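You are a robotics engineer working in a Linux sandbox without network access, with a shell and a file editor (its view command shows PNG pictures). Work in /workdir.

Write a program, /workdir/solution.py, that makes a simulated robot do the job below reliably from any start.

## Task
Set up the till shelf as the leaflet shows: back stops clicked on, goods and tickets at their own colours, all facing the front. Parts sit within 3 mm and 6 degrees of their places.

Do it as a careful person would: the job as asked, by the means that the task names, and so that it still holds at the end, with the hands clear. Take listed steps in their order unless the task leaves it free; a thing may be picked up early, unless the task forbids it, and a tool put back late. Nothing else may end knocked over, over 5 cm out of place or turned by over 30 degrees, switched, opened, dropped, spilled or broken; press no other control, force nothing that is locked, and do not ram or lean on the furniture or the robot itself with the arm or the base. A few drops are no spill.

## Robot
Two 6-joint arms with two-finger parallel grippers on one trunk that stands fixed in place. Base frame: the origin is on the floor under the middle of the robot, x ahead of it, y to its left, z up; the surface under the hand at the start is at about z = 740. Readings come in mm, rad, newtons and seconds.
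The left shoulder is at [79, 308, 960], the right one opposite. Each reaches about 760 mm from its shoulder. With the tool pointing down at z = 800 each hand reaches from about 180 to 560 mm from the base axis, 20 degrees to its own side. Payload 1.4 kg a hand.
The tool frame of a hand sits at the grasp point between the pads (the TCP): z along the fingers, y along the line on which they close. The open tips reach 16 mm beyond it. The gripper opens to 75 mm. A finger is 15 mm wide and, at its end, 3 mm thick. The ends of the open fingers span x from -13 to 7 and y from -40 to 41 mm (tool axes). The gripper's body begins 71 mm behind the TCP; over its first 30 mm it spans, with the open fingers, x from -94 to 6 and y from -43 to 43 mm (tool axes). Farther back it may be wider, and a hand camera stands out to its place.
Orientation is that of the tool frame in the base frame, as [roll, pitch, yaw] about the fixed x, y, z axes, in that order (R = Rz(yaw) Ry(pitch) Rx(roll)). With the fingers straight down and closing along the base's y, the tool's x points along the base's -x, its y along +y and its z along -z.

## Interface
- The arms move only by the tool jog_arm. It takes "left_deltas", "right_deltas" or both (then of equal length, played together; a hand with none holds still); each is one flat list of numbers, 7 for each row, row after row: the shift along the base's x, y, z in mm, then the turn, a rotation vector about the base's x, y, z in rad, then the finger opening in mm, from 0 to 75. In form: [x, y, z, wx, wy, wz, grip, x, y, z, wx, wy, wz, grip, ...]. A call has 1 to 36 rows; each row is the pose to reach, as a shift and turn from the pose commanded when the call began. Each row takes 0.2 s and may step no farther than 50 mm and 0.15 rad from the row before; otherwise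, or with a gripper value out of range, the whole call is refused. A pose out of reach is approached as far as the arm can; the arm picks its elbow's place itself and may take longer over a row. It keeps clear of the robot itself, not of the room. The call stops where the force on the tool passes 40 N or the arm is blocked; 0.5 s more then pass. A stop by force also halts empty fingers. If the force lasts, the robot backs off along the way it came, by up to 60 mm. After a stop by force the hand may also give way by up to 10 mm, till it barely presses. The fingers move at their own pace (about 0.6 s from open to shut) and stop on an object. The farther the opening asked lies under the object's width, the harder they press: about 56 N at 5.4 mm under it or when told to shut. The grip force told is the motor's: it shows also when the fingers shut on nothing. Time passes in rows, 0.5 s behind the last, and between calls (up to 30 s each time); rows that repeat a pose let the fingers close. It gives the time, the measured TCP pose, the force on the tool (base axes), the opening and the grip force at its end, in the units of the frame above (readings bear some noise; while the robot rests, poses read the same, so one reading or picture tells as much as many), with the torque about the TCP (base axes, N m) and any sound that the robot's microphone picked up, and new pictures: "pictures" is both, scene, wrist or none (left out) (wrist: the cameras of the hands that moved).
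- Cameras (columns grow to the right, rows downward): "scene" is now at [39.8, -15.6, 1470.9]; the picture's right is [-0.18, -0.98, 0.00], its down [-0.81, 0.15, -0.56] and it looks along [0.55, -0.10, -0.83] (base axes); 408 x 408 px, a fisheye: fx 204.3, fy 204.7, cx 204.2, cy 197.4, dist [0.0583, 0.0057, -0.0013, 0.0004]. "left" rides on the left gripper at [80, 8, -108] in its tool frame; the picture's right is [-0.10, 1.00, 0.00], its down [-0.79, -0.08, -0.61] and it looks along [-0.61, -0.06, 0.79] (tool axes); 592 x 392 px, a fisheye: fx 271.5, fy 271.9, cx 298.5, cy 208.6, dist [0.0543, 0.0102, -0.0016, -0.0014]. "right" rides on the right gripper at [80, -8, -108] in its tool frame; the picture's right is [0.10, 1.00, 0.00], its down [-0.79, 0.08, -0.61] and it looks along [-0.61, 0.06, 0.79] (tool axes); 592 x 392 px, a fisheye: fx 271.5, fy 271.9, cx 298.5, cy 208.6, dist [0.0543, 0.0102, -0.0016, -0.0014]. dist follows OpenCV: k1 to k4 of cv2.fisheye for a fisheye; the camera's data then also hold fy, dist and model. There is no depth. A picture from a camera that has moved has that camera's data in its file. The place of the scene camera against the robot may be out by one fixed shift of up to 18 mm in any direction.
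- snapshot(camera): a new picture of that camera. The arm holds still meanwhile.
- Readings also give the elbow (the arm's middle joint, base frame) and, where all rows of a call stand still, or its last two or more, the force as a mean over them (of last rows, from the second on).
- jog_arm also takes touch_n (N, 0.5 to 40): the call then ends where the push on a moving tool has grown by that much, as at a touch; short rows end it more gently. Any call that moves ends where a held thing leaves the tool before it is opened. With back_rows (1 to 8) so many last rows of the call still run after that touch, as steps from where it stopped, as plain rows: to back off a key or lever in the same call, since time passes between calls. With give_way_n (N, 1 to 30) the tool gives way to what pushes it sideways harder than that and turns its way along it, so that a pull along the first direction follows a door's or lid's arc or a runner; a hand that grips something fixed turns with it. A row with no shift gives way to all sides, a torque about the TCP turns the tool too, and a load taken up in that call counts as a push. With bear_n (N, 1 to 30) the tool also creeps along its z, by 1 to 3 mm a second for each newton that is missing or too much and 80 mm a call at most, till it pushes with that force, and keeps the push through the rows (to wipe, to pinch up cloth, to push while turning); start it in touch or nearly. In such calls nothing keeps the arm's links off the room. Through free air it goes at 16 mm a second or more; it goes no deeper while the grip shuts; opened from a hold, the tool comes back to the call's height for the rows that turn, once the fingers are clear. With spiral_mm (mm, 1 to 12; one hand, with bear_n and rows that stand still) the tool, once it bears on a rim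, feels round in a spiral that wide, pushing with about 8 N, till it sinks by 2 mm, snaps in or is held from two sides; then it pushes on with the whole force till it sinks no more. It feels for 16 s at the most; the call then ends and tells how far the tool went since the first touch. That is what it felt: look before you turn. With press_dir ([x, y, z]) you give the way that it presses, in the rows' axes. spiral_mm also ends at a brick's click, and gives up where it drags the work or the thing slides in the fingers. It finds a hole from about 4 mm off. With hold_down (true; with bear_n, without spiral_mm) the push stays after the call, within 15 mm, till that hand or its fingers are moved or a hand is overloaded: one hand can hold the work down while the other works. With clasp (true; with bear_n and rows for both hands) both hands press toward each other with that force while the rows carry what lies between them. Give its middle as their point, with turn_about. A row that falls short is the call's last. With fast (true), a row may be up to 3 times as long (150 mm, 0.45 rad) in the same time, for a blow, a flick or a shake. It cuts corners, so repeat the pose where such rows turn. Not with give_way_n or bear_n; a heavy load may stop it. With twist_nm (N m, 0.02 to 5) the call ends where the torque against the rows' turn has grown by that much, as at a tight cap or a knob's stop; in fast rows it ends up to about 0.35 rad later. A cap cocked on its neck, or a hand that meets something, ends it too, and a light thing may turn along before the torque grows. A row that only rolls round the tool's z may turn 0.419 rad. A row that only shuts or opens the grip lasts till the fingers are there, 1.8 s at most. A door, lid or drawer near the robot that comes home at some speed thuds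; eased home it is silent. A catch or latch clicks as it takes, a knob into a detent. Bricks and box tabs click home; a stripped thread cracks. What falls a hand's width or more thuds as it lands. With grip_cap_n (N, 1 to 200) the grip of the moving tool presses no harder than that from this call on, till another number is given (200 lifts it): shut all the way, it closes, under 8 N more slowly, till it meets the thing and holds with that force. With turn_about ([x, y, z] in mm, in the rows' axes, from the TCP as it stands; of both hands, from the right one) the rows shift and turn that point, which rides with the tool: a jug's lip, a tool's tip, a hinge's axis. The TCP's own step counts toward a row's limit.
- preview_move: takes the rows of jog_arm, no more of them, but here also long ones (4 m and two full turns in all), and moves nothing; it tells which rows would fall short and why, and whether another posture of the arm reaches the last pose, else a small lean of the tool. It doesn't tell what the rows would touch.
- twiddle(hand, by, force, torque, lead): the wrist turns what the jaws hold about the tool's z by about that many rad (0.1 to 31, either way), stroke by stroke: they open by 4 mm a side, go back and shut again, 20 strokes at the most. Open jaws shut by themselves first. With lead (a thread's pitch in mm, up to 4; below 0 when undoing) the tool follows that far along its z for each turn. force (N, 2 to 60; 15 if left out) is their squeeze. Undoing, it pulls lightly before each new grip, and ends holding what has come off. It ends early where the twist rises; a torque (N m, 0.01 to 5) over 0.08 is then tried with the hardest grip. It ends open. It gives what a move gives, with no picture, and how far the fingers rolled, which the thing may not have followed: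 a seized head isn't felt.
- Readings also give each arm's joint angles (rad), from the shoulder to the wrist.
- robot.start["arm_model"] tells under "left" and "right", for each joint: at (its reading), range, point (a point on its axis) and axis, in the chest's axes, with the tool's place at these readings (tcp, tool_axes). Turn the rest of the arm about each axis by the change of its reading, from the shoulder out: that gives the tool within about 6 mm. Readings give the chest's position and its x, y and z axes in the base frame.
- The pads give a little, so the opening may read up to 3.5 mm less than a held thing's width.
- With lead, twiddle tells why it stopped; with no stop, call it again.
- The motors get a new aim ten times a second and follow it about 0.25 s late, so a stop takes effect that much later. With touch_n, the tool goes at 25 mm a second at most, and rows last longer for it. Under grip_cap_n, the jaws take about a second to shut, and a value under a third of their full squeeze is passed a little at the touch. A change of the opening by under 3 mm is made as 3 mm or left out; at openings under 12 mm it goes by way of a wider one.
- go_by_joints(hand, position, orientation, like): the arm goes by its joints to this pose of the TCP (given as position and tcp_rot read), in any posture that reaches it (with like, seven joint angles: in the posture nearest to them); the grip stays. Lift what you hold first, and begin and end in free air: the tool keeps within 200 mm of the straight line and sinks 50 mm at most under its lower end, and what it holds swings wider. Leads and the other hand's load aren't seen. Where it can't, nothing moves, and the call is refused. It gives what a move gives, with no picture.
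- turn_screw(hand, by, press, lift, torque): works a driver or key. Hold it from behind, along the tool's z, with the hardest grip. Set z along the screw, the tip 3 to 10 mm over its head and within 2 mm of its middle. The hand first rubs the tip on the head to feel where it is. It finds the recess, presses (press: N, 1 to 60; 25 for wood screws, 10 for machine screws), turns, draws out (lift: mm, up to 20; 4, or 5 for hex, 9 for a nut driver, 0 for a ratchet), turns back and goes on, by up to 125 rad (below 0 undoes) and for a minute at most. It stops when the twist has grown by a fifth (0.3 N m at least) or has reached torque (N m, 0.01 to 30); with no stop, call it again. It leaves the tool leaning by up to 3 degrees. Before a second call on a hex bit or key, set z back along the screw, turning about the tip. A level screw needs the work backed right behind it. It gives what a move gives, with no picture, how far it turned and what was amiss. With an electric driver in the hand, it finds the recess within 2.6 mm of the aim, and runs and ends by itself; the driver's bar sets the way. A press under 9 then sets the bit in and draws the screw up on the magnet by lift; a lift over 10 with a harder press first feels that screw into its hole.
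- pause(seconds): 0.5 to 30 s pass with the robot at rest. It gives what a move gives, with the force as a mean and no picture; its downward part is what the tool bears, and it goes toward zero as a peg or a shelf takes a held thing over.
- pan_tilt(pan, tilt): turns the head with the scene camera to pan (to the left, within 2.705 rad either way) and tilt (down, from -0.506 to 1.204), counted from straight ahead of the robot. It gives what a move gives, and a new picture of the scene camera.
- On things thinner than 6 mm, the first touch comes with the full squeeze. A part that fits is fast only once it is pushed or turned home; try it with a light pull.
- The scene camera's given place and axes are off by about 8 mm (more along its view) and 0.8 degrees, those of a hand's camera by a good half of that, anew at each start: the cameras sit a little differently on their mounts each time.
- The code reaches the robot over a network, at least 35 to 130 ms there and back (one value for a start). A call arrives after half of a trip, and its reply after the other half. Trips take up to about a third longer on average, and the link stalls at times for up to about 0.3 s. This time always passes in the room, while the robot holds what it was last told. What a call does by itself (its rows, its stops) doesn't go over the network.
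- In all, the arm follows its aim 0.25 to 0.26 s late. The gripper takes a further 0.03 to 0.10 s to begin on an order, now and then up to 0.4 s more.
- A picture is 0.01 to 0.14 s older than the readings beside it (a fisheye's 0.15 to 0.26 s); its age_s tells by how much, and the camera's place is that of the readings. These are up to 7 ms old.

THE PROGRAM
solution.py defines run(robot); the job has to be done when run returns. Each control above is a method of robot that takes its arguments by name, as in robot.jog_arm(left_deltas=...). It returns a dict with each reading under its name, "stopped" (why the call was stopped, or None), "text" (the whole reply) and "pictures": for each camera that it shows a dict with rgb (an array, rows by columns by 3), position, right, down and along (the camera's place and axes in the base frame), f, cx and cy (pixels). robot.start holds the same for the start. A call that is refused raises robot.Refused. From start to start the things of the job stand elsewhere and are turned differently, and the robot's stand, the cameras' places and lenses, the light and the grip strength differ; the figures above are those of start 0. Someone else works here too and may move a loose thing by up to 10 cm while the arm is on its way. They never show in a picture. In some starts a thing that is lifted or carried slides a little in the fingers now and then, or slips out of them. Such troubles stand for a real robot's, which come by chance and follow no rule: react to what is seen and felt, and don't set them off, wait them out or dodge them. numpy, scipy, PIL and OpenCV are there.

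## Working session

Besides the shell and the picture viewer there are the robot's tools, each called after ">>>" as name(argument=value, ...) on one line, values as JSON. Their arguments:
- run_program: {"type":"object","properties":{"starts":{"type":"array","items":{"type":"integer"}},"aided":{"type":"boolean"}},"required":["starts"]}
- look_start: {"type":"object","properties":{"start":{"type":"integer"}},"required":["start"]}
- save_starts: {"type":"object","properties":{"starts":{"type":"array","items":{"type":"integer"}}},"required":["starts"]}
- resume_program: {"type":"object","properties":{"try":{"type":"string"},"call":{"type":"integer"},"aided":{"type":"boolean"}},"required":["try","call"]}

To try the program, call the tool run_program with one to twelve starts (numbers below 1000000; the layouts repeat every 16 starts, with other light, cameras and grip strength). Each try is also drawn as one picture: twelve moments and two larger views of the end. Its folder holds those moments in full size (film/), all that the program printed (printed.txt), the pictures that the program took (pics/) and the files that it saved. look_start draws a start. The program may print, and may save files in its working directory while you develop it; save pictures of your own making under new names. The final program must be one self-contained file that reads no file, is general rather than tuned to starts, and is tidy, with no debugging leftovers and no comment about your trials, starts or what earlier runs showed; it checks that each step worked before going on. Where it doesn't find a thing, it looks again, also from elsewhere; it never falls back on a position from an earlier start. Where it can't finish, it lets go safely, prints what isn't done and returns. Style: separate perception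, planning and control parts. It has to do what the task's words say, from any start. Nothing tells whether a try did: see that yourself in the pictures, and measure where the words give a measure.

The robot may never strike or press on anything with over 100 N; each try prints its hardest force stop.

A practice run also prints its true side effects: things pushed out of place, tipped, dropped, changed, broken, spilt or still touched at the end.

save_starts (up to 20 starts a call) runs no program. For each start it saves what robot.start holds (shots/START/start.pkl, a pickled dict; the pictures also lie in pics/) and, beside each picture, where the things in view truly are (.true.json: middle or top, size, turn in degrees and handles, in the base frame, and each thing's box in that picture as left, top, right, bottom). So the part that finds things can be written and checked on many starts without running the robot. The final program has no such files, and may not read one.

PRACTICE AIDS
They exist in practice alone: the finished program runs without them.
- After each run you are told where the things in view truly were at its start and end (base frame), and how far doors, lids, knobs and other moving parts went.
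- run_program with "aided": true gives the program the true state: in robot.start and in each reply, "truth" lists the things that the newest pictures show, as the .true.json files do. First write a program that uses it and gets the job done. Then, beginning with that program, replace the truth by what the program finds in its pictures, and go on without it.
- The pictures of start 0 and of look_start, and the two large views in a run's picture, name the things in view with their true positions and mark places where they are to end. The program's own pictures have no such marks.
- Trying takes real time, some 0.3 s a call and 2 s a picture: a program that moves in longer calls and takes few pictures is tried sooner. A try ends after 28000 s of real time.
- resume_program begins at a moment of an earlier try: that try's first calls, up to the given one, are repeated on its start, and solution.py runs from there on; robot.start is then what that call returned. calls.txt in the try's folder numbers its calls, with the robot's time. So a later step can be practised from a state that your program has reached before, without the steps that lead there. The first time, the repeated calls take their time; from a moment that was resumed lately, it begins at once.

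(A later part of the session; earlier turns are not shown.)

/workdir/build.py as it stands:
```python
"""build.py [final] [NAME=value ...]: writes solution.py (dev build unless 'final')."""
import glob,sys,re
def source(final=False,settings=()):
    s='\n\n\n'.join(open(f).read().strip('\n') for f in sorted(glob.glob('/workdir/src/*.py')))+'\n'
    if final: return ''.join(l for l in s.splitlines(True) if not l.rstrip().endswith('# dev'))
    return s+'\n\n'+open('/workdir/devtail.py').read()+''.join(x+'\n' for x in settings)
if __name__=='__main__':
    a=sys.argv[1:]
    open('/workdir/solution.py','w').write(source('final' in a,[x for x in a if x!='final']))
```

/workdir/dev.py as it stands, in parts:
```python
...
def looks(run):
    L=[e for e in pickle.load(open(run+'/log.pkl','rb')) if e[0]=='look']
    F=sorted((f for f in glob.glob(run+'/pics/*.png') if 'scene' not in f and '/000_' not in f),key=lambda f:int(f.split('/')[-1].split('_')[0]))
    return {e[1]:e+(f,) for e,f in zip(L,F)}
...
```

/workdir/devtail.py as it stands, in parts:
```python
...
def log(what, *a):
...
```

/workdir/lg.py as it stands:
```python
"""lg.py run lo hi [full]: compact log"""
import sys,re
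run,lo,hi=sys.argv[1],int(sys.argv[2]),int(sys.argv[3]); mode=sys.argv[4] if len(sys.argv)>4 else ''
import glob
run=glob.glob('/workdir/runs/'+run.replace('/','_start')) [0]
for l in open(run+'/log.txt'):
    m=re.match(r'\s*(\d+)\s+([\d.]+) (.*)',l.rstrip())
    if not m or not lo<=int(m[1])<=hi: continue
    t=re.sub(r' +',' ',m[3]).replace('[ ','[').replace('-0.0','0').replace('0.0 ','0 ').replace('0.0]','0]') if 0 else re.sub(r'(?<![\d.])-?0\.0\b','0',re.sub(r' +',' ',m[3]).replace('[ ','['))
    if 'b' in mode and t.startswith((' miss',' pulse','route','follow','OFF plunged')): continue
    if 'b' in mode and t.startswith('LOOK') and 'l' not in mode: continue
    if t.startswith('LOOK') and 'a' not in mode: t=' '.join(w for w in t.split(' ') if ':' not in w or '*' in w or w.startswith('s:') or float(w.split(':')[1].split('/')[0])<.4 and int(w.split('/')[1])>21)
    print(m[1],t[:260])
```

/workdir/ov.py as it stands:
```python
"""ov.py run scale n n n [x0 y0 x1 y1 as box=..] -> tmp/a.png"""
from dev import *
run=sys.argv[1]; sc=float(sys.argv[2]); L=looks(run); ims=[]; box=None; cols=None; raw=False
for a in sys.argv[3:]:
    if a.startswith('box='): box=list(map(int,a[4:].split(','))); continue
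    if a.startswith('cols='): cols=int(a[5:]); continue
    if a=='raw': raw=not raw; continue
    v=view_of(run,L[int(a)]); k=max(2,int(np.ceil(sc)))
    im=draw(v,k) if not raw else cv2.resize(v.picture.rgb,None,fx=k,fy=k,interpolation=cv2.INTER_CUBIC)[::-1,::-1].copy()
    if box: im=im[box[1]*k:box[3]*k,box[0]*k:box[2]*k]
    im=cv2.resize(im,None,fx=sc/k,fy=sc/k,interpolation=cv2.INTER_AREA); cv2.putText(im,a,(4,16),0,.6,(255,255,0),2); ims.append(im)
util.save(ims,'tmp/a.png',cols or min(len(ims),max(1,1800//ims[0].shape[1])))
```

```bash
cd /workdir; cat src/c_vision.py; python lg.py 035/132 150 330 b | cut -c1-260 | head -120
```

```text
# ======================================================================================
# Perception: pictures, outlines and pose fitting
# ======================================================================================

# Each colour is a line in the plane (log R/G, log B/G), from dull to rich, and a range of
# log brightness against the desk's. Slate takes on the tint of its surroundings and overlaps the
# others. So does pale, which stands for white in any light and goes by the lack of hue alone.
HUES = {
    WHITE: ((-0.04, 0.0), (0.03, 0.02), (-0.45, 3.0)),
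    DARK: ((-0.05, 0.06), (0.03, -0.02), (-4.0, -0.6)),
    PINK: ((0.33, 0.16), (0.85, 0.40), (-1.2, 3.0)),
    BLUE: ((-0.33, 0.27), (-1.10, 0.70), (-1.3, 3.0)),
    GREEN: ((-0.40, -0.27), (-0.95, -0.70), (-1.3, 3.0)),
    ORANGE: ((0.50, -0.38), (1.15, -0.75), (-1.3, 3.0)),
    WOOD: ((0.17, -0.27), (0.29, -0.45), (-1.2, 3.0)),
    SLATE: ((0.05, -0.04), (-0.28, 0.28), (-4.0, -0.1)),
}
DESK_HUE = np.array([0.21, -0.33])


class Picture:
    """A fisheye picture with, for each pixel, the chance that it shows each colour."""

    def __init__(self, data):
        self.rgb = np.asarray(data['rgb'], np.uint8)
        self.focal = np.array([data['f'], data.get('fy', data['f'])], float)
        self.centre = np.array([data['cx'], data['cy']], float)
        self.bend = np.asarray(data.get('dist', np.zeros(4)), float)
        u, _, v = np.linalg.svd(np.c_[data['right'], data['down'], data['along']])
        self.reported = pose(data['position'], u @ v)
        self.size = np.array(self.rgb.shape[1::-1])
        self.smooth = cv2.GaussianBlur(self.rgb.astype(np.float32), (0, 0), 0.7)
        self._classify()

    def _classify(self):
        logs = np.log(self.smooth + 6)
        light = logs.mean(2)
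        hue = np.dstack([logs[..., 0] - logs[..., 1], logs[..., 2] - logs[..., 1]])
        desk = (np.abs(hue - DESK_HUE).max(2) < 0.13) & (light > 4.1)
        self.level = 4.8
        if desk.sum() > 1500:
            hue -= np.clip(0.7 * (np.median(hue[desk], 0) - DESK_HUE), -0.07, 0.07).astype(np.float32)
            self.level = float(np.percentile(light[desk], 65))
        light -= self.level
        costs = []
        for colour in range(len(HUES)):
            dull, rich, (darkest, lightest) = (np.array(v, np.float32) for v in HUES[colour])
            line, red, blue = rich - dull, hue[..., 0] - dull[0], hue[..., 1] - dull[1]
            along = np.clip((red * line[0] + blue * line[1]) / (line @ line), 0, 1)
            costs.append(((red - along * line[0]) ** 2 + (blue - along * line[1]) ** 2) / 0.09 ** 2
                         + (np.maximum(darkest - light, 0) + np.maximum(light - lightest, 0)) ** 2 / 0.12 ** 2)
        costs = np.array(costs)
        weights = np.exp(-0.5 * np.clip(costs - costs[:SLATE].min(0), 0, 40))
        pale = 1 / (1 + np.sum(hue ** 2, 2) ** 2 / 0.3 ** 4)
        self.chance = np.concatenate([weights[:SLATE] / weights[:SLATE].sum(0), [weights[SLATE], pale]])

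    def _spread(self, angle):
        square = angle * angle
        return 1 + square * (self.bend[0] + square * (self.bend[1] + square * (self.bend[2] + square * self.bend[3])))

    def project(self, points):
        """Pixels of points that are given in the camera's frame."""
        side = np.hypot(points[..., 0], points[..., 1]) + 1e-9
        angle = np.minimum(np.arctan2(side, points[..., 2]), 1.7)
        return points[..., :2] * (angle * self._spread(angle) / side)[..., None] * self.focal + self.centre

    def rays(self, pixels):
        flat = (np.asarray(pixels, float) - self.centre) / self.focal
        side = np.linalg.norm(flat, axis=-1) + 1e-12
        angle = side
        for _ in range(7):
            angle = side / self._spread(angle)
        return np.concatenate([flat * (np.sin(angle) / side)[..., None], np.cos(angle)[..., None]], -1)

    def shows(self, pixels, margin=3):
        return (np.all((pixels > margin) & (pixels < self.size - 1 - margin), -1)
                & (np.linalg.norm((pixels - self.centre) / self.focal, axis=-1) < 1.10))

    def chance_at(self, pixels, colours):
        columns, rows = np.moveaxis(np.clip(np.rint(pixels).astype(int), 0, self.size - 1), -1, 0)
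        return self.chance[colours, rows, columns]


def cast(things, camera, rays):
    """For rays in the camera's frame: the depth, and the thing, solid and colour that each meets."""
    depth, colour = np.full(len(rays), np.inf), np.full(len(rays), UNKNOWN)
    owner, solid = np.full(len(rays), -1), np.full(len(rays), -1)
    for i, (model, place) in enumerate(things):
        view = inverse(place) @ camera
        new_depth, new_solid = model.cast(view[:3, 3], rays @ view[:3, :3].T)
        nearer = new_depth < depth
        depth[nearer], owner[nearer], solid[nearer] = new_depth[nearer], i, new_solid[nearer]
        colour[nearer] = model.colours[new_solid[nearer]]
    return depth, owner, solid, colour


class Outline:
    """Points on the visible edges of one of the things, with the colours to both their sides."""

    def __init__(self, picture, camera, things, index, spacing=3.5):
        model, place = things[index]
        view = inverse(camera) @ place
        facing = (model.normals @ inverse(view)[:3, 3] + model.offsets > 0)[model.edges[:, 2:4]]
        shown = (facing.sum(1) == 1) | (facing.all(1) & (model.sharp | model.marked))
        edges = model.edges[shown]
        ends = model.points[edges[:, :2]]
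        ends_seen = picture.project(apply(view, ends))
        lengths = np.minimum(np.linalg.norm(ends_seen[:, 0] - ends_seen[:, 1], axis=1), 400)
        counts = np.diff(np.rint(np.r_[0, np.cumsum(lengths)] / spacing)).astype(int)
        which = np.repeat(np.arange(len(edges)), counts)
        share = (np.arange(len(which)) - np.repeat(np.cumsum(counts) - counts, counts) + 0.5) / counts[which]
        self.edge, self.crowd = edges[which], counts[which]
        self.marked = (model.marked[shown] & (lengths > 4.5))[which]
        self.tangent = unit(ends[which, 1] - ends[which, 0])
        self.points = ends[which, 0] + share[:, None] * (ends[which, 1] - ends[which, 0])
        self.keep(picture.shows(picture.project(apply(view, self.points)), 4))

        pixels, normals = self.seen(picture, view)
        probes = pixels + normals * np.array([-1.8, -0.4, 0.4, 1.8])[:, None, None]
        depth, owner, solid, colour = (v.reshape(4, -1) for v in
                                       cast(things, camera, picture.rays(probes.reshape(-1, 2))))
        own = (owner[1:3] == index) & (solid[1:3] == self.edge[:, 4])
        unhidden = np.all(own | (depth[1:3] > np.linalg.norm(apply(view, self.points), axis=1) - 4), 0)
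        self.before, self.behind = colour[1], colour[2]
        flush = (self.before == self.behind) & ~own.all(0)
        alike = np.isin(colour[1:3], (WHITE, SLATE, PALE)).all(0) & (colour[1:3] == PALE).any(0)
        self.behind = np.where(alike, self.before, self.behind)
        self.clean = (colour[0] == colour[1]) & (colour[2] == colour[3])
        self.keep(own.any(0) & unhidden & ~flush & (colour != MASKED).all(0))

    def keep(self, chosen):
        for name, values in vars(self).items():
            setattr(self, name, values[chosen])

    def seen(self, picture, view):
        pixels = picture.project(apply(view, self.points))
        along = unit(picture.project(apply(view, self.points + 0.3 * self.tangent)) - pixels)
        return pixels, along[:, ::-1] * [1, -1]

    def agreement(self, picture, pixels, normals, gap=2.0):
        """How well the colours to both sides of the pixels fit, from -1 to 1."""
        score = 0
        for mine, other, side in ((self.before, self.behind, -1), (self.behind, self.before, 1)):
            colours = np.maximum(mine, 0)
            contrast = (picture.chance_at(pixels + side * gap * normals, colours)
                        - picture.chance_at(pixels - side * gap * normals, colours))
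            score = score + contrast * np.where(mine < 0, 0, np.where(other < 0, 1, 0.5))
        return score

    def match(self, picture, view, reach):
        """The normals, the pixels where the picture has these edges, and the trust in each."""
        pixels, normals = self.seen(picture, view)
        steps = np.arange(-reach - 1.5, reach + 1.51, 0.5)
        line = pixels + steps[:, None, None] * normals
        along = normals[:, ::-1] * [1, -1]
        tones = sum(cv2.remap(picture.smooth, (line + side * along).astype(np.float32), None, cv2.INTER_LINEAR,
                              borderMode=cv2.BORDER_REPLICATE) for side in (-1, 0, 1)) / 3
        slope = np.linalg.norm(tones[4:] - tones[:-4], axis=2) / np.exp(picture.level)
        steps, line = steps[3:-3], line[3:-3]
        lower, middle, upper = slope[:-2], slope[1:-1], slope[2:]
        crease = self.before == self.behind
        fitting = np.where(crease, np.where(self.marked, 3.0, 0.3 * (reach <= 2.5)),
                           np.maximum(self.agreement(picture, line, normals), 0))
        trust = fitting * np.clip((middle - 0.04) / 0.12, 0, 1) * ((middle >= lower) & (middle > upper))
        best = np.argmax(trust * np.exp(-0.5 * (steps[:, None] / reach) ** 2) * (0.5 + np.minimum(middle, 0.5)), 0)
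        at = (best, np.arange(len(best)))
        fine = 0.25 * (upper[at] - lower[at]) / np.maximum(2 * middle[at] - upper[at] - lower[at], 1e-6)
        found = pixels + (steps[best] + np.clip(fine, -0.25, 0.25))[:, None] * normals
        return normals, found, trust[at] * np.where(self.clean, 1, 0.5)


def pixel_rates(picture, points, normals):
    """How far a pixel moves along its normal for each mm that its point moves, in camera axes."""
    pixels = picture.project(points)
    return pixels, np.stack([np.sum((picture.project(points + 0.05 * axis) - pixels) * normals, 1) / 0.05
                             for axis in np.eye(3)], 1)
152 PLAN blue box [661.0 -307.0 740.0] yaw -7 -> rear blue box [516.0 -79.0] yaw -1 right tilt 45 yaw 0 cost 15.3
156 grip 0 -> 48.8 N 19.4 None
159 mouth [-5.0 -3.0 55.0] ['', '']
163 OFF lined rear blue box [-5.2 -2.6 58.7] [-0.1 0 -0.1]
165 OFF seen rear blue box [-9.4 -5.0 42.6] [-1.0 1.7 -0.1]
168 SOUGHT blue box [0.2 0.1 -0.1] [0.1 -0.1 0.2] support 0.88 -> 0.89
171 OFF lined rear blue box [0.1 1.0 2.6] [0 -0.6 0.2]
173 OFF seen rear blue box [-0.7 0.5 -0.2] [-0.2 -0.1 0.3]
175 OFF seated rear blue box [-0.7 0.3 -0.2] [-0.1 -0.1 0.2]
176 grip 62.0 -> 62.4 N 0 None
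178 OFF left rear blue box [-1.6 0.7 0] [0 0 0.5]
178 PLAN green bottle [532.0 -433.0 740.0] yaw -16 -> rear green bottle [518.0 -156.0] yaw -1 right tilt 25 yaw 0 cost 4.9
180 PLAN green bottle [532.0 -433.0 740.0] yaw -12 -> rear green bottle [518.0 -156.0] yaw -1 right tilt 25 yaw 0 cost 4.9
183 grip 0 -> 22.8 N 50.3 None
188 OFF lined rear green bottle [-3.3 -3.6 59.5] [-0.7 -0.5 -0.2]
190 OFF seen rear green bottle [-7.7 -4.7 45.3] [-1.2 1.3 -0.1]
196 OFF lined rear green bottle [-2.3 0.9 49.4] [-0.3 0.5 0.3]
198 OFF seen rear green bottle [-8.1 -0.9 32.1] [-0.9 2.5 0.2]
201 OFF lined rear green bottle [1.5 1.5 4.0] [-0.2 0.1 0.3]
203 OFF seen rear green bottle [0.2 1.1 0.3] [-0.3 0.5 0.4]
205 OFF seated rear green bottle [0.2 1.0 0.4] [-0.4 0.5 0.4]
206 grip 40.0 -> 39.6 N 0 None
208 OFF left rear green bottle [0.2 1.5 0] [0 0 0.6]
208 PLAN pink bottle [606.0 -416.0 740.0] yaw -1 -> rear pink bottle [537.0 -10.0] yaw -1 right tilt 40 yaw 0 cost 4.8
210 PLAN pink bottle [605.0 -415.0 740.0] yaw -1 -> rear pink bottle [537.0 -10.0] yaw -1 right tilt 40 yaw 0 cost 4.9
214 grip 0 -> 26.8 N 50.3 None
221 OFF lined rear pink bottle [-3.6 4.2 58.3] [-0.3 0 -0.2]
223 OFF seen rear pink bottle [-8.1 0.9 40.2] [-1.5 1.7 -0.2]
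227 OFF lined rear pink bottle [-5.1 0.4 47.5] [-0.5 0.3 0.1]
229 OFF seen rear pink bottle [-9.0 -2.1 32.1] [-1.4 1.8 0.2]
234 OFF lined rear pink bottle [0.4 -0.5 3.0] [-0.5 -0.2 -0.3]
236 OFF seen rear pink bottle [-0.5 -1.0 0] [-0.6 0.2 -0.4]
238 OFF seated rear pink bottle [-0.6 -1.1 0] [-0.7 0.3 -0.4]
239 grip 44.0 -> 43.6 N 0 None
241 OFF left rear pink bottle [-0.3 -1.4 0] [0 0 -1.3]
241 PLAN blue box [399.0 -376.0 740.0] yaw -25 -> front blue box [478.0 -79.0] yaw -1 right tilt 25 yaw 0 cost 6.5
243 PLAN blue box [398.0 -376.0 740.0] yaw -25 -> front blue box [478.0 -79.0] yaw -1 right tilt 25 yaw 0 cost 6.5
247 grip 0 -> 48.8 N 18.4 None
250 mouth [-5.0 -0.5 55.0] ['', '']
253 OFF lined front blue box [-4.7 -0.6 58.7] [-0.7 -0.4 0]
255 OFF seen front blue box [-9.7 -3.1 42.0] [-1.7 1.5 -0.1]
261 OFF lined front blue box [2.6 1.3 17.9] [-0.4 -0.2 0.1]
263 OFF seen front blue box [-1.0 -0.6 1.5] [-1.2 1.3 0.1]
265 OFF lined front blue box [0.7 0.3 2.1] [-1.1 1.0 0.1]
267 OFF seen front blue box [0.3 0.2 1.1] [-1.2 1.2 0.1]
269 OFF seated front blue box [0.4 0.3 1.2] [-1.2 1.2 0.1]
270 grip 62.0 -> 61.6 N 0 None
272 SOUGHT blue box [-0.9 -0.5 3.2] [0 -0.7 -0.2] support 0.70 -> 0.82
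272 OFF left front blue box [-0.6 0.8 3.2] [0 -0.7 -0.5]
274 OFF again front blue box [-0.8 0 3.2] [0 -0.7 -0.6]
274 SETBACK the blue box has not stayed in its place
274 PLAN blue box [478.0 -79.0 767.0] yaw -1 -> front blue box [478.0 -79.0] yaw -1 right tilt 25 yaw 0 cost 6.5
276 PLAN blue box [478.0 -78.0 767.0] yaw -1 -> front blue box [478.0 -79.0] yaw -1 right tilt 25 yaw 0 cost 6.5
280 grip 0 -> 48.8 N 18.5 None
283 SOUGHT blue box [-0.1 0.1 -0.3] [0.1 0.4 0.1] support 0.95 -> 0.96
283 mouth [-5.0 -1.4 55.0] ['', '']
286 OFF lined front blue box [-3.7 -0.3 60.9] [-0.4 0 0.1]
288 OFF seen front blue box [-9.5 -3.2 41.2] [-1.4 2.2 0.1]
292 OFF lined front blue box [1.8 -0.1 17.8] [-0.7 -0.2 -1.1]
294 OFF seen front blue box [-0.5 -2.1 1.2] [-1.5 0.7 -1.0]
296 OFF lined front blue box [0.4 1.1 2.5] [-0.8 0.6 -0.8]
298 OFF seen front blue box [-0.2 0.8 0.8] [-1.0 0.8 -0.8]
300 OFF seated front blue box [-0.1 0.9 0.8] [-1.0 0.8 -0.8]
301 grip 62.0 -> 61.6 N 0 None
303 SOUGHT blue box [-0.9 -0.4 3.4] [0 -0.8 -0.2] support 0.73 -> 0.84
303 OFF left front blue box [-0.6 1.3 3.4] [0 -0.8 -0.7]
305 OFF again front blue box [-0.8 0.5 3.4] [0 -0.9 -0.8]
305 SETBACK the blue box has not stayed in its place
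305 PLAN blue box [478.0 -78.0 767.0] yaw -1 -> front blue box [478.0 -79.0] yaw -1 right tilt 25 yaw 0 cost 6.5
307 PLAN blue box [478.0 -78.0 767.0] yaw -1 -> front blue box [478.0 -79.0] yaw -1 right tilt 25 yaw 0 cost 6.5
309 SOUGHT blue box [0.6 0.1 -1.5] [-0.1 0.2 0.3] support 0.66 -> 0.80
314 grip 0 -> 48.4 N 18.6 None
315 !! ['stopped in row 5 (right hand): the held thing left the tool; the commanded pose is now the measured one']
315 SETBACK the right arm was stopped: stopped in row 5 (right hand): the held thing left the tool; the commanded pose is now the measured one
316 grip 72.0 -> 72.0 N 0.1 None
329  locate blue box [493.0 -55.0 776.0] -> [492.7 -55.4 775.8] top [0.11, 0.99, -0.08] back [0.99, -0.11, -0.03] support 0.48/27 col 0.88
329  locate blue box [520.0 -50.0 827.0] -> [520.0 -49.5 827.2] top [-0.05, -0.92, 0.38] back [0.04, 0.38, 0.92] support 0.48/30 col 0.94
329  locate blue box [508.0 -61.0 844.0] -> [508.2 -60.9 844.4] top [-0.13, -0.82, 0.56] back [0.12, 0.55, 0.83] support 0.45/37 col 0.96
329  locate blue box [526.0 -50.0 807.0] -> [526.2 -49.7 807.3] top [0.11, -0.99, 0] back [0.03, 0.01, 1.0] support 0.62/24 col 0.91
329  locate blue box [490.0 -88.0 860.0] -> [490.1 -88.0 860.1] top [-0.25, -0.84, 0.47] back [0.06, 0.48, 0.88] support 0.49/37 col 0.96
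329  locate blue box [493.0 -95.0 842.0] -> [492.6 -95.4 842.3] top [-0.19, -0.97, 0.14] back [-0.01, 0.15, 0.99] support 0.50/45 col 0.88
329  locate blue box [483.0 -101.0 861.0] -> [483.2 -101.5 861.1] top [-0.64, -0.63, 0.43] back [0.28, 0.32, 0.9] support 0.42/40 col 0.91
329  locate blue box [492.0 -86.0 852.0] -> [492.4 -86.2 851.8] top [-0.7, -0.59, 0.4] back [0.25, 0.33, 0.91] support 0.40/42 col 0.93
```

```bash
cd /workdir; python ov.py runs/035_start132 1.5 cols=2 269 272 274 raw 272; python lg.py 035/132 265 276 bla | cut -c1-300; cat runs/035_start132/printed.txt | cut -c1-400 | tail -40
```

```text
265 LOOK r tool [-0.1 -0.1 -0.1] [0 0.1 0] grip [0 0 0] [0 0 0] s:0.84/275 d:0.90/20 d:0.88/17 bt:0.88/14 gt:0.82/38 pt:0.82/40 gb:0.73/129 pb:0.91/68 pb:0.90/122 bb:0.83/40 bb*:0.80/166 col 0.95
265 OFF lined front blue box [0.7 0.3 2.1] [-1.1 1.0 0.1]
267 LOOK r tool [0.3 0.2 0.6] [0.1 -0.1 0] grip [0 0 0] [0 0 0] s:0.81/278 d:0.89/19 d:0.91/17 bt:0.90/14 gt:0.80/37 pt:0.83/40 gb:0.71/127 pb:0.95/67 pb:0.91/121 bb:0.85/40 bb*:0.81/167 col 0.95
267 OFF seen front blue box [0.3 0.2 1.1] [-1.2 1.2 0.1]
269 LOOK r tool [-0.4 0.4 -0.4] [0 0.1 0.1] grip [0 0 0] [0 0 0] s:0.82/278 d:0.89/19 d:0.91/17 bt:0.89/14 gt:0.78/37 pt:0.86/38 gb:0.70/126 pb:0.91/68 pb:0.90/121 bb:0.80/41 bb*:0.82/167 col 0.94
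269 OFF seated front blue box [0.4 0.3 1.2] [-1.2 1.2 0.1]
270 grip 62.0 -> 61.6 N 0 None
272 SOUGHT blue box [-0.9 -0.5 3.2] [0 -0.7 -0.2] support 0.70 -> 0.82
272 LOOK r tool [0.3 -0.4 -0.4] [-0.1 0 0] s:0.76/205 d:0.89/26 d:0.80/18 bt:0.89/35 gt:0.85/34 pt:0.90/34 gb:0.89/101 pb:0.89/81 pb:0.91/115 bb:0.74/57 bb*:0.81/113 col 0.95
272 OFF left front blue box [-0.6 0.8 3.2] [0 -0.7 -0.5]
274 LOOK r tool [0.1 2.0 0.6] [0.1 -0.1 0.1] s:0.78/266 d:0.59/24 bt:0.62/21 gb:0.79/121 gb:0.87/77 pb:0.93/47 pb:0.88/115 bb:0.94/25 bb*:0.91/76 col 0.95
274 OFF again front blue box [-0.8 0 3.2] [0 -0.7 -0.6]
274 SETBACK the blue box has not stayed in its place
274 PLAN blue box [478.0 -79.0 767.0] yaw -1 -> front blue box [478.0 -79.0] yaw -1 right tilt 25 yaw 0 cost 6.5
276 LOOK r tool [0 -2.1 -0.6] [-0.1 0.2 -0.1] s:0.76/210 d:0.87/27 d:0.82/17 bt:0.88/36 gt:0.81/33 pt:0.90/31 gb:1.00/14 gb:0.88/102 pb:0.91/82 pb:0.89/111 bb:0.95/47 bb*:0.83/114 col 0.96
276 PLAN blue box [478.0 -78.0 767.0] yaw -1 -> front blue box [478.0 -79.0] yaw -1 right tilt 25 yaw 0 cost 6.5
front blue box: the blue box has not stayed in its place
front blue box: the blue box has not stayed in its place
front blue box: the right arm was stopped: stopped in row 5 (right hand): the held thing left the tool; the commanded pose is now the measured one
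front blue box: the blue box is not to be found
front green bottle: the right arm was stopped: stopped in row 5 (right hand): the held thing left the tool; the commanded pose is now the measured one
front green bottle: the green bottle cannot be taken and brought there
front blue box: the blue box is not to be found
front green bottle: the green bottle cannot be taken and brought there
front blue box: the blue box is not to be found
front green bottle: the green bottle cannot be taken and brought there
front blue box: the blue box is not to be found
front green bottle: the green bottle cannot be taken and brought there
Not done: front blue box, front green bottle, blue ticket, green ticket, pink ticket
wall 1775 s, sim 865 s, calls 498
```

View /workdir/tmp/a.png

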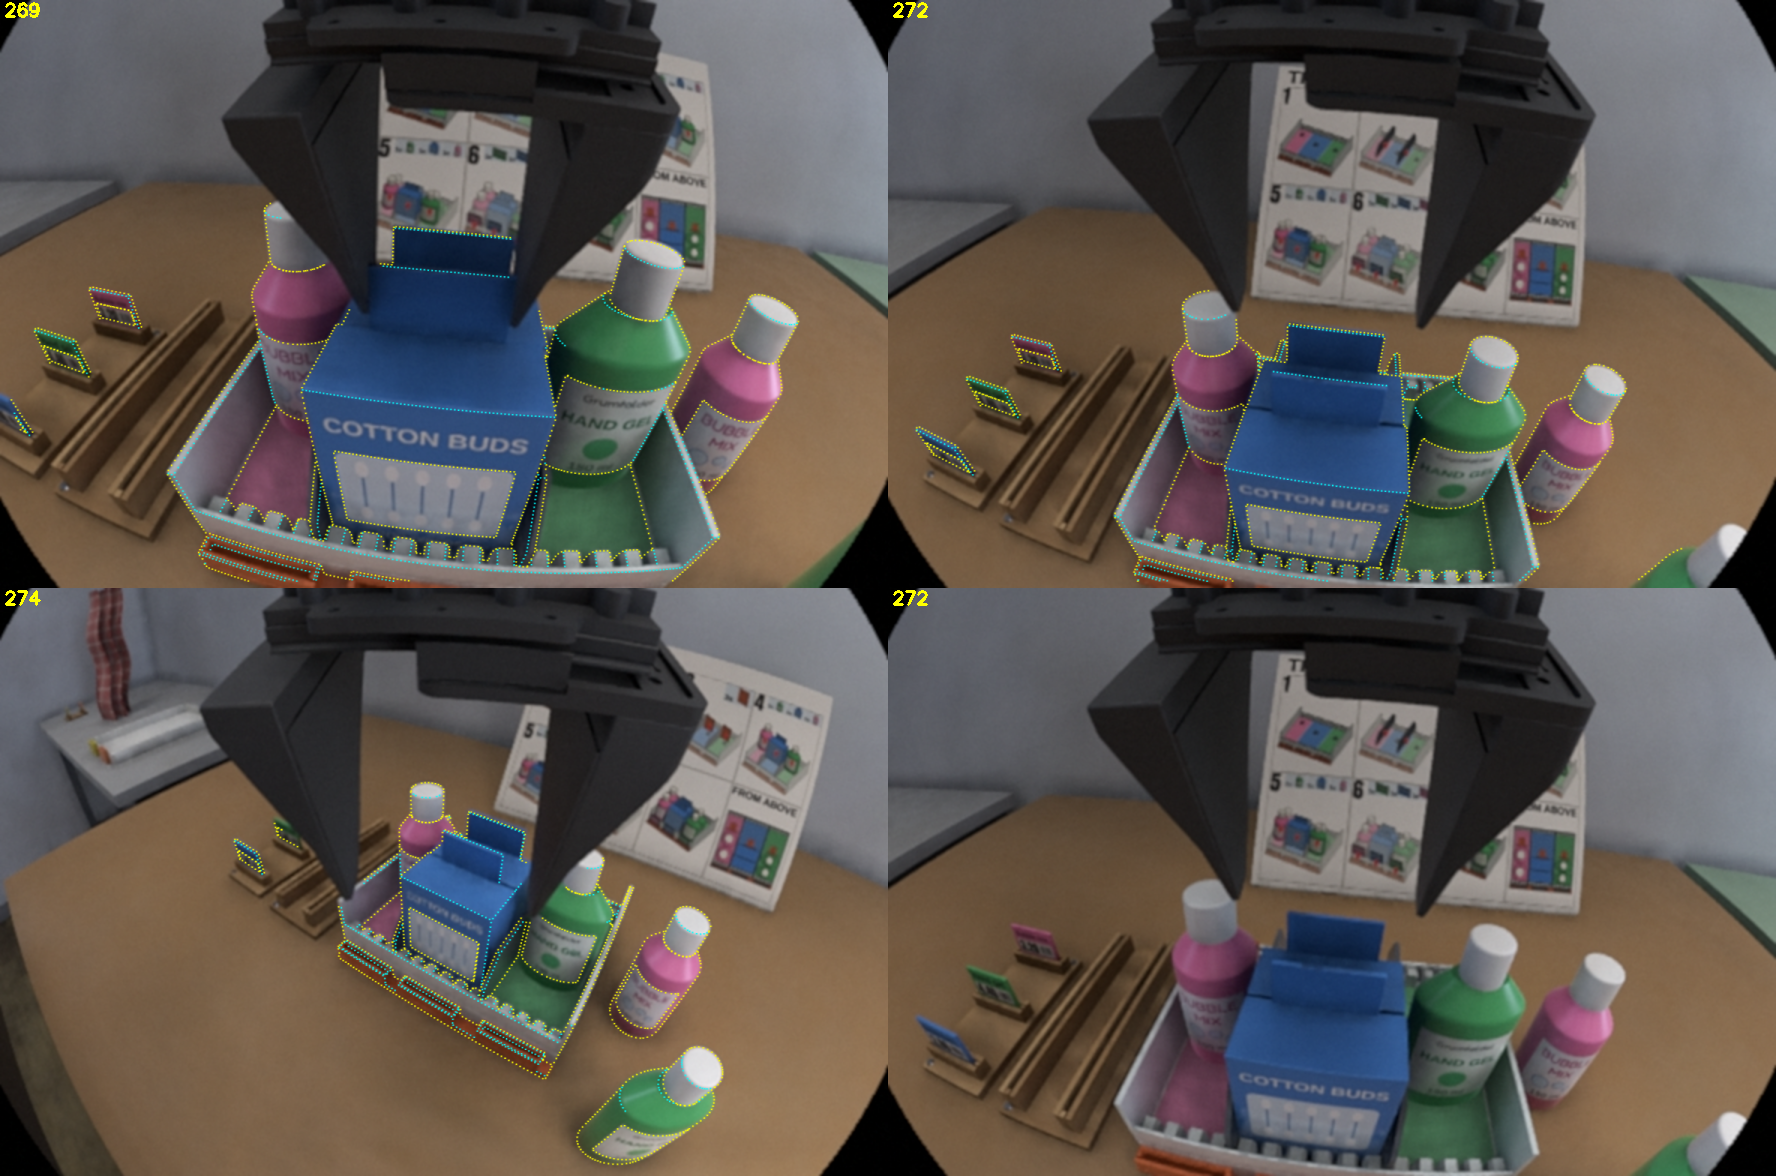

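```bash
cd /workdir; cat > tmp/t32.py <<'E'
import glob,re
for f in sorted(glob.glob('runs/0[23]*_start*/log.txt')):
    L=open(f).read().split('\n')
    for i,l in enumerate(L):
        if 'SOUGHT' in l:
            n=l.split()[0]
            nxt=[m for m in L[i+1:i+4] if m.split() and m.split()[0]==n and ('OFF left' in m or 'OFF again' in m)]
            if nxt: print(f[5:-8],re.sub(' +',' ',l[12:]),'|',re.sub(' +',' ',nxt[0][12:])[:110])
E
python tmp/t32.py; grep -h "OFF left" runs/03[0-5]*/log.txt | grep "box" | sed 's/  */ /g' | cut -d' ' -f4- | sort | head -70
```

```text
020_start16 SOUGHT green ticket [ -7.8 1.1 -13.2] [ 0.2 -1.8 0.2] support 0.21 -> 0.46 | OFF left rack [-16.9 2.2 -13.0] [ 0.4 -1.6 0.2] T err [ 7.1 0.1 -0.0] yaw 0/0 tilt 2/71
022_start32 SOUGHT divider [ 6.2 -0.4 -3.1] [-0.2 -0.6 0.0] support 0.76 -> 0.92 | OFF left right divider [ 7.2 -0.6 -3.0] [-0.4 -0.6 0.0] T err [ 6.4 -0.4 -2.7] yaw 0/0 tilt 1/0
022_start35 SOUGHT divider [ 5.9 -0.6 -3.9] [-0.1 0.3 -0.1] support 0.58 -> 0.76 | OFF left right divider [ 5.3 -0.9 -4.0] [-0.5 0.8 -0.3] T err [ 5.2 -0.6 -3.7] yaw -0/0 tilt 1/0
022_start35 SOUGHT pink bottle [ 8.0 7.6 11.2] [ 0.9 -1.0 -0.3] support 0.11 -> 0.76 | OFF left rear pink bottle [ 8.2 7.6 11.2] [ 0.9 -1.0 -1.1] T err [ 4.2 6.6 10.8] yaw -1/-1 tilt 1/0
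022_start35 SOUGHT blue box [7.2 3.7 0.9] [-0.0 0.0 -0.2] support 0.01 -> 0.98 | OFF left rear pink bottle [ 8.2 7.6 11.2] [ 0.9 -1.0 -1.1] T err [ 4.2 6.6 10.8] yaw -1/-1 tilt 1/0
022_start35 SOUGHT pink bottle [ -8.1 -6.3 -14.1] [ 0.5 0.5 -0.6] support 0.09 -> 0.86 | OFF again rear pink bottle [ 2.1 1.2 -1.6] [ 0.4 0.4 -0.2] T err [-0.3 0.7 -2.0] yaw -0/-1 tilt 1/0
022_start35 SOUGHT blue box [-18.2 1.5 -0.0] [ 0.0 -0.0 -0.5] support 0.02 -> 0.73 | OFF again rear pink bottle [ 2.1 1.2 -1.6] [ 0.4 0.4 -0.2] T err [-0.3 0.7 -2.0] yaw -0/-1 tilt 1/0
022_start35 SOUGHT pink bottle [5.9 2.6 7.0] [ 0.5 -0.7 -0.1] support 0.13 -> 0.76 | OFF left rear pink bottle [3.2 0.9 1.4] [ 0.4 -0.5 -0.8] T err [1.8 0.4 0.9] yaw -1/-1 tilt 1/0
022_start35 SOUGHT pink bottle [ 4.2 7.8 10.3] [ 1.1 -0.9 0.7] support 0.07 -> 0.71 | OFF left front pink bottle [4.9 9.0 8.2] [ 1.1 -0.9 1.3] T err [3.9 8.7 7.7] yaw 1/0 tilt 1/0
022_start35 SOUGHT pink bottle [ -3.5 -7.5 -10.2] [-0.4 0.7 -0.0] support 0.26 -> 0.95 | OFF again front pink bottle [ 0.6 0.7 -1.8] [0.3 0.1 1.1] T err [ 0.7 1.2 -2.2] yaw 1/0 tilt 0/0
022_start37 SOUGHT divider [ 6.1 -0.8 -3.8] [-0.6 -0.2 0.0] support 0.45 -> 0.84 | OFF left left divider [ 6.0 -1.5 -4.1] [-1.3 0.0 -0.2] T err [ 5.6 -0.8 -3.8] yaw -0/0 tilt 1/0
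022_start37 SOUGHT divider [ 1.9 -2.1 -2.1] [-2.0 -0.2 -0.0] support 0.49 -> 0.56 | OFF left left divider [ 3.1 -3.5 -2.0] [-3.7 -0.4 -0.3] T err [ 1.5 -1.8 -1.8] yaw -0/0 tilt 4/0
022_start38 SOUGHT divider [ 4.0 -1.8 -8.1] [-0.8 0.1 -0.1] support 0.58 -> 0.84 | OFF left left divider [ 3.9 -1.8 -8.8] [-1.0 0.6 -0.3] T err [ 3.8 -1.3 -8.5] yaw -0/0 tilt 1/0
022_start38 SOUGHT divider [ 6.4 -1.8 -7.7] [-0.3 1.4 -0.1] support 0.85 -> 0.93 | OFF left rack [ 5.0 -2.5 -5.9] [-0.7 3.5 0.4] T err [ 11.3 -2.2 -16.5] yaw 0/0 tilt 4/7
022_start41 SOUGHT divider [ 4.3 -0.8 -7.7] [-0.0 1.1 -0.1] support 0.89 -> 0.92 | OFF left rack [ 1.7 -1.5 -7.4] [0.3 3.3 0.2] T err [ 13.9 -1.7 -18.0] yaw 0/0 tilt 3/7
022_start41 SOUGHT divider [ 6.2 -2.1 -11.7] [-0.4 0.6 -0.2] support 0.78 -> 0.91 | OFF left rack [ 3.2 -2.6 -11.5] [-1.2 1.5 0.8] T err [ 20.5 -3.1 -22.0] yaw 1/0 tilt 2/8
025_start32 SOUGHT green ticket [ 3.8 -4.5 -8.2] [-0.3 1.3 -0.6] support 0.87 -> 0.89 | OFF again green ticket [ 3.6 -4.4 -8.2] [-0.4 0.7 -0.8] T err [ 5.5 -4.2 -8.3] yaw -1/0 tilt 1/5
026_start32 SOUGHT blue ticket [ 5.5 -5.8 -9.8] [0.5 0.9 0.1] support 0.86 -> 0.94 | OFF again blue ticket [ 5.3 -5.9 -9.8] [ 0.6 -0.5 -0.0] T err [ 6.8 -6.1 -9.8] yaw -0/0 tilt 1/6
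026_start37 SOUGHT blue ticket [ 6.5 -0.0 -7.5] [ 0.0 -0.4 -0.0] support 0.75 -> 0.89 | OFF again blue ticket [ 6.5 0.1 -7.5] [-0.1 -2.8 -0.1] T err [ 7.1 0.2 -7.6] yaw -0/0 tilt 3/6
028_start58 SOUGHT blue box [ 0.0 -0.2 1.8] [-0.4 -0.8 -0.3] support 0.81 -> 0.92 | OFF left rear blue box [-1.2 -0.3 1.8] [-0.4 -0.9 0.3] 
029_start72 SOUGHT back stop [ 2.5 -0.2 -1.0] [-0.0 -0.9 -0.4] support 0.83 -> 0.94 | OFF left back stop of the pink lane [ 2.2 -0.3 -1.0] [-0.0 -0.9 -0.9] 
029_start75 SOUGHT blue box [-0.4 -0.3 2.2] [-0.1 -1.0 -0.4] support 0.75 -> 0.86 | OFF left front blue box [-0.2 0.6 2.2] [-0.1 -1.0 -1.1] 
029_start79 SOUGHT blue box [ 0.1 -0.2 1.8] [-0.3 -0.9 -0.2] support 0.79 -> 0.90 | OFF left rear blue box [-2.1 -0.4 1.9] [-0.3 -0.9 0.1] 
031_start10 SOUGHT blue box [-0.1 -0.2 2.2] [-0.3 -0.8 0.1] support 0.78 -> 0.90 | OFF left rear blue box [-0.7 -0.0 2.2] [-0.3 -0.9 0.0] T err [-0.9 0.3 1.8] yaw 0/0 tilt 1/0
031_start4 SOUGHT back stop [ 3.2 -0.1 -0.8] [0.1 0.2 0.5] support 0.57 -> 0.70 | OFF left back stop of the pink lane [ 3.6 -0.1 -0.8] [0.0 0.3 0.1] T err [ 4.1 -0.2 -1.1] yaw 0/0 tilt 0/0
031_start7 SOUGHT back stop [ 1.8 -0.1 -1.7] [-0.2 -0.2 0.6] support 0.80 -> 1.00 | OFF left back stop of the blue lane [ 1.8 -0.3 -1.7] [-0.2 -0.2 0.7] T err [ 2.1 -0.2 -2.0] yaw 1/2 tilt 0/0
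032_start88 SOUGHT back stop [ 2.6 -0.2 -1.4] [-0.0 -0.7 -1.0] support 0.85 -> 0.93 | OFF left back stop of the blue lane [ 2.6 -0.2 -1.4] [-0.0 -0.7 -1.4] 
032_start88 SOUGHT blue box [-0.5 -0.2 2.2] [-0.0 -1.0 -0.5] support 0.77 -> 0.88 | OFF left front blue box [-0.6 0.5 2.3] [-0.0 -1.1 -0.7] 
033_start103 SOUGHT back stop [ 2.5 -0.2 -1.6] [-0.1 -1.2 -0.3] support 0.83 -> 1.00 | OFF left back stop of the blue lane [ 2.4 -0.1 -1.6] [-0.1 -1.2 -0.4] 
033_start107 SOUGHT blue box [-1.3 0.1 1.2] [ 0.0 -0.2 -0.5] support 0.73 -> 0.87 | OFF left front blue box [-0.7 0.3 1.3] [ 0.0 -0.3 -0.0] 
035_start131 SOUGHT back stop [ 2.8 -0.2 -1.4] [ 0.0 -0.8 -0.3] support 0.84 -> 0.97 | OFF left back stop of the blue lane [ 2.7 -0.3 -1.4] [ 0.0 -0.9 -1.1] 
035_start131 SOUGHT blue box [-0.8 -0.4 3.2] [-0.1 -0.6 -0.3] support 0.77 -> 0.88 | OFF left front blue box [-0.2 0.8 3.2] [-0.1 -0.6 -0.4] 
035_start132 SOUGHT back stop [ 2.8 -0.1 -1.1] [-0.0 -0.9 0.3] support 0.80 -> 0.90 | OFF left back stop of the pink lane [ 2.7 -0.3 -1.1] [-0.0 -0.9 1.2] 
035_start132 SOUGHT blue box [-0.9 -0.5 3.2] [ 0.0 -0.7 -0.2] support 0.70 -> 0.82 | OFF left front blue box [-0.6 0.8 3.2] [ 0.0 -0.7 -0.5] 
035_start132 SOUGHT blue box [-0.9 -0.4 3.4] [ 0.0 -0.8 -0.2] support 0.73 -> 0.84 | OFF left front blue box [-0.6 1.3 3.4] [-0.0 -0.8 -0.7] 
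035_start133 SOUGHT blue box [-0.7 0.2 1.9] [-0.1 -0.7 -0.1] support 0.76 -> 0.90 | OFF left front blue box [-1.4 0.9 2.0] [-0.1 -0.7 0.5] 
035_start143 SOUGHT blue box [-0.7 -0.0 3.9] [-0.3 -0.8 -0.0] support 0.69 -> 0.81 | OFF left front blue box [-1.2 0.5 3.9] [-0.3 -0.8 0.1] 
OFF left front blue box [-0.1 0.8 0.0] [-0.0 -0.0 0.2] 
OFF left front blue box [-0.2 0.8 3.2] [-0.1 -0.6 -0.4] 
OFF left front blue box [-0.2 1.2 0.0] [-0.0 -0.0 -0.3] 
OFF left front blue box [-0.3 0.8 0.0] [-0.0 -0.0 -0.4] 
OFF left front blue box [-0.4 0.9 0.0] [-0.0 -0.0 -0.4] 
OFF left front blue box [-0.4 1.4 0.0] [-0.0 -0.0 0.4] 
OFF left front blue box [-0.4 2.2 0.0] [-0.0 -0.0 -0.3] 
OFF left front blue box [-0.5 0.7 0.0] [-0.0 -0.0 0.1] T err [-0.0 0.7 -0.4] yaw 0/0 tilt 0/0
OFF left front blue box [-0.5 1.4 0.0] [-0.0 -0.0 0.1] 
OFF left front blue box [-0.6 0.5 2.3] [-0.0 -1.1 -0.7] 
OFF left front blue box [-0.6 0.7 0.0] [-0.0 -0.0 -0.0] 
OFF left front blue box [-0.6 0.8 3.2] [ 0.0 -0.7 -0.5] 
OFF left front blue box [-0.6 1.3 3.4] [-0.0 -0.8 -0.7] 
OFF left front blue box [-0.7 0.3 1.3] [ 0.0 -0.3 -0.0] 
OFF left front blue box [-0.8 0.3 0.0] [ 0.0 -0.0 -0.2] 
OFF left front blue box [-0.8 0.4 0.0] [-0.0 -0.0 -0.0] 
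OFF left front blue box [-0.8 1.0 0.0] [-0.0 -0.0 0.4] 
OFF left front blue box [-0.9 0.7 0.0] [-0.0 0.0 0.1] 
OFF left front blue box [-1.1 0.7 0.0] [-0.0 -0.0 0.0] 
OFF left front blue box [-1.2 0.5 3.9] [-0.3 -0.8 0.1] 
OFF left front blue box [-1.4 0.9 2.0] [-0.1 -0.7 0.5] 
OFF left front blue box [0.1 0.9 0.0] [-0.0 -0.0 0.1] 
OFF left front blue box [0.2 1.4 0.0] [-0.0 -0.0 0.3] 
OFF left front blue box [0.3 1.1 0.0] [-0.0 -0.0 -0.2] 
OFF left front blue box [0.5 0.4 0.0] [-0.0 -0.0 -0.2] T err [-0.1 0.4 -0.4] yaw -0/-1 tilt 0/0
OFF left front blue box [0.7 1.9 0.0] [-0.0 -0.0 -0.1] 
OFF left front blue box [0.8 1.5 0.0] [-0.0 -0.0 -0.4] 
OFF left rear blue box [-0.1 1.3 0.0] [-0.0 -0.0 -0.0] 
OFF left rear blue box [-0.2 0.4 0.0] [ 0.0 -0.0 0.4] 
OFF left rear blue box [-0.3 0.5 0.0] [ 0.0 -0.0 -0.5] 
OFF left rear blue box [-0.3 1.6 0.0] [ 0.0 -0.0 0.5] 
OFF left rear blue box [-0.3 1.7 0.0] [ 0.0 -0.0 1.8] T err [-0.6 0.6 -0.4] yaw 2/1 tilt 0/0
OFF left rear blue box [-0.4 -0.2 0.0] [ 0.0 -0.0 -0.5] 
OFF left rear blue box [-0.4 0.0 0.0] [ 0.0 -0.0 -0.9] 
OFF left rear blue box [-0.5 0.1 0.0] [-0.0 -0.0 -0.9] 
OFF left rear blue box [-0.6 -0.2 0.0] [-0.0 -0.0 0.2] 
OFF left rear blue box [-0.6 -0.3 0.0] [ 0.0 -0.0 -0.4] 
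OFF left rear blue box [-0.6 0.3 0.0] [ 0.0 -0.0 0.8] 
OFF left rear blue box [-0.7 -0.0 2.2] [-0.3 -0.9 0.0] T err [-0.9 0.3 1.8] yaw 0/0 tilt 1/0
OFF left rear blue box [-0.7 -0.1 0.0] [-0.0 -0.0 0.1] 
OFF left rear blue box [-0.7 -0.2 0.0] [-0.0 -0.0 0.0] T err [-0.0 0.8 -0.4] yaw 0/0 tilt 0/0
OFF left rear blue box [-0.8 -0.3 0.0] [ 0.0 -0.0 -0.4] 
OFF left rear blue box [-0.8 -0.5 0.0] [-0.0 -0.0 0.1] T err [-0.1 0.5 -0.4] yaw 0/0 tilt 0/0
OFF left rear blue box [-0.8 1.2 0.1] [ 0.0 -0.0 -0.2] 
OFF left rear blue box [-0.9 1.0 0.1] [ 0.0 -0.0 -0.2] T err [-0.2 0.0 -0.4] yaw -0/0 tilt 0/0
OFF left rear blue box [-1.0 0.4 0.0] [-0.0 -0.0 0.4] 
OFF left rear blue box [-1.0 0.7 0.0] [ 0.0 -0.0 0.5] 
OFF left rear blue box [-1.1 1.4 0.0] [ 0.0 -0.0 -0.1] 
OFF left rear blue box [-1.2 -0.3 0.0] [-0.0 -0.0 0.6] 
OFF left rear blue box [-1.2 0.6 0.0] [-0.0 0.0 -0.5] T err [-1.4 0.6 -0.4] yaw -0/0 tilt 0/0
OFF left rear blue box [-1.2 1.2 0.0] [-0.0 -0.0 -0.2] 
OFF left rear blue box [-1.6 0.7 0.0] [ 0.0 -0.0 0.5] 
OFF left rear blue box [-1.6 0.7 0.0] [-0.0 -0.0 -0.8] T err [ 0.1 0.7 -0.4] yaw -1/-1 tilt 0/0
OFF left rear blue box [-1.7 0.4 0.0] [-0.0 -0.0 0.7] 
OFF left rear blue box [-1.8 0.8 0.0] [-0.0 -0.0 0.7] 
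OFF left rear blue box [-2.9 0.2 0.0] [-0.0 -0.0 0.8] 
OFF left rear blue box [0.0 1.2 0.0] [-0.0 -0.0 0.4] 
```

```bash
cd /workdir; python lg.py 035/132 345 420 b | grep -v "locate" | cut -c1-220 | head -40; python lg.py 035/132 345 420 b | grep "locate green" | sort -k16 | cut -c1-200 | head -20; python - <<'E'
import sys; sys.argv=['x']
from dev import *
L=looks('runs/035_start132'); print(sorted(L)[-45:])
E
```

```text
345 grip 0 -> 22.8 N 50.0 None
346 !! ['stopped in row 5 (right hand): the held thing left the tool; the commanded pose is now the measured one']
346 SETBACK the right arm was stopped: stopped in row 5 (right hand): the held thing left the tool; the commanded pose is now the measured one
347 grip 54.0 -> 54.4 N 0.1 None
354 hunt green bottle True
360 SETBACK the green bottle cannot be taken and brought there
360 PLAN pink bottle [546.0 -242.0 740.0] yaw -24 -> front pink bottle [486.0 -9.0] yaw -1 right tilt 30 yaw 0 cost 2.8
362 SOUGHT pink bottle [-0.3 0 0.2] [0 0 -0.1] support 0.78 -> 0.88
362 PLAN pink bottle [546.0 -242.0 740.0] yaw -24 -> front pink bottle [486.0 -9.0] yaw -1 right tilt 30 yaw 0 cost 2.8
366 grip 0 -> 26.8 N 50.2 None
374 OFF lined front pink bottle [-4.2 5.7 60.2] [0.3 0.3 -0.5]
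376 OFF seen front pink bottle [-7.9 2.4 43.6] [-0.9 1.9 -0.5]
385 OFF lined front pink bottle [-2.9 0.1 49.7] [-0.2 -0.3 -1.3]
387 OFF seen front pink bottle [-7.5 -2.3 32.8] [-1.2 1.4 -1.0]
402 OFF lined front pink bottle [1.3 0.5 17.4] [-0.5 0.1 0.1]
404 OFF seen front pink bottle [-1.7 -1.2 4.6] [-1.2 1.1 0]
406 OFF lined front pink bottle [1.2 1.4 5.2] [-0.7 0.6 -0.1]
408 OFF seen front pink bottle [-0.3 0.4 0.5] [-1.1 1.0 -0.2]
410 OFF seated front pink bottle [-0.3 0.3 0.5] [-1.1 1.1 -0.2]
411 grip 44.0 -> 43.6 N 0.1 None
413 OFF left front pink bottle [0.3 -0.3 0] [0 0 0.1]
356  locate green bottle [478.0 -238.0 756.0] -> [478.2 -238.2 756.3] top [0.84, 0.54, 0] back [-0.04, 0.06, -1.0] support 0.93/89 col 0.93
356  locate green bottle [479.0 -238.0 756.0] -> [478.8 -238.3 755.5] top [0.85, 0.53, 0] back [-0.04, 0.06, -1.0] support 0.93/92 col 0.94
354  locate green bottle [478.0 -238.0 756.0] -> [478.2 -237.9 755.8] top [0.84, 0.54, 0] back [-0.04, 0.06, -1.0] support 0.94/85 col 0.94
354  locate green bottle [479.0 -238.0 755.0] -> [478.5 -238.0 755.4] top [0.85, 0.53, 0] back [-0.04, 0.06, -1.0] support 0.94/88 col 0.93
360  locate green bottle [477.0 -238.0 756.0] -> [477.4 -237.7 756.5] top [0.85, 0.53, 0] back [-0.04, 0.07, -1.0] support 0.85/110 col 0.93
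360  locate green bottle [478.0 -238.0 756.0] -> [477.7 -237.6 756.1] top [0.85, 0.53, 0] back [-0.04, 0.07, -1.0] support 0.87/107 col 0.94
354  locate green bottle [477.0 -238.0 757.0] -> [477.3 -238.0 756.9] top [0.84, 0.54, 0] back [-0.04, 0.07, -1.0] support 0.92/86 col 0.94
356  locate green bottle [446.0 -258.0 758.0] -> [446.2 -258.3 757.5] top [-0.84, -0.54, 0.01] back [-0.05, 0.06, -1.0] support 0.64/109 col 0.85
360  locate green bottle [476.0 -238.0 758.0] -> [476.2 -238.4 757.9] top [0.85, 0.53, -0.01] back [-0.05, 0.06, -1.0] support 0.87/113 col 0.93
354  locate green bottle [477.0 -238.0 757.0] -> [477.0 -238.2 757.4] top [0.85, 0.53, -0.01] back [-0.05, 0.06, -1.0] support 0.91/83 col 0.94
356  locate green bottle [478.0 -239.0 757.0] -> [477.5 -238.5 757.3] top [0.84, 0.54, -0.01] back [-0.05, 0.06, -1.0] support 0.93/93 col 0.94
360  locate green bottle [444.0 -259.0 759.0] -> [444.0 -258.6 759.2] top [-0.84, -0.54, 0] back [-0.05, 0.07, -1.0] support 0.61/132 col 0.83
358  locate green bottle [477.0 -238.0 757.0] -> [477.1 -238.4 757.3] top [0.84, 0.54, 0] back [-0.05, 0.07, -1.0] support 0.92/101 col 0.94
358  locate green bottle [476.0 -238.0 759.0] -> [476.1 -238.2 758.5] top [0.84, 0.54, 0] back [-0.05, 0.07, -1.0] support 0.92/102 col 0.95
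358  locate green bottle [477.0 -238.0 757.0] -> [477.0 -238.4 757.2] top [0.84, 0.54, -0.01] back [-0.05, 0.07, -1.0] support 0.94/102 col 0.94
358  locate green bottle [444.0 -258.0 760.0] -> [444.1 -258.4 759.5] top [-0.84, -0.53, 0.01] back [-0.06, 0.07, -1.0] support 0.64/119 col 0.82
358  locate green bottle [482.0 -162.0 851.0] -> [482.0 -162.1 850.7] top [1.0, -0.02, 0.09] back [-0.09, -0.01, 1.0] support 0.57/40 col 0.59
358  locate green bottle [489.0 -161.0 835.0] -> [488.8 -160.5 835.4] top [0.99, 0.01, -0.1] back [-0.1, -0.09, -0.99] support 0.51/55 col 0.76
358  locate green bottle [504.0 -158.0 826.0] -> [503.6 -158.2 826.1] top [0.96, 0, 0.28] back [-0.28, 0.08, 0.96] support 0.59/26 col 0.67
358  locate green bottle [509.0 -157.0 817.0] -> [508.8 -156.7 816.5] top [0.98, 0.01, 0.19] back [0.19, -0.01, -0.98] support 0.50/41 col 0.87
[354, 356, 358, 360, 362, 364, 369, 372, 374, 376, 381, 385, 387, 391, 398, 402, 404, 406, 408, 410, 413, 425, 427, 430, 432, 434, 437, 439, 441, 453, 455, 458, 460, 462, 465, 467, 469, 481, 483, 486, 488, 490, 493, 495, 497]
```

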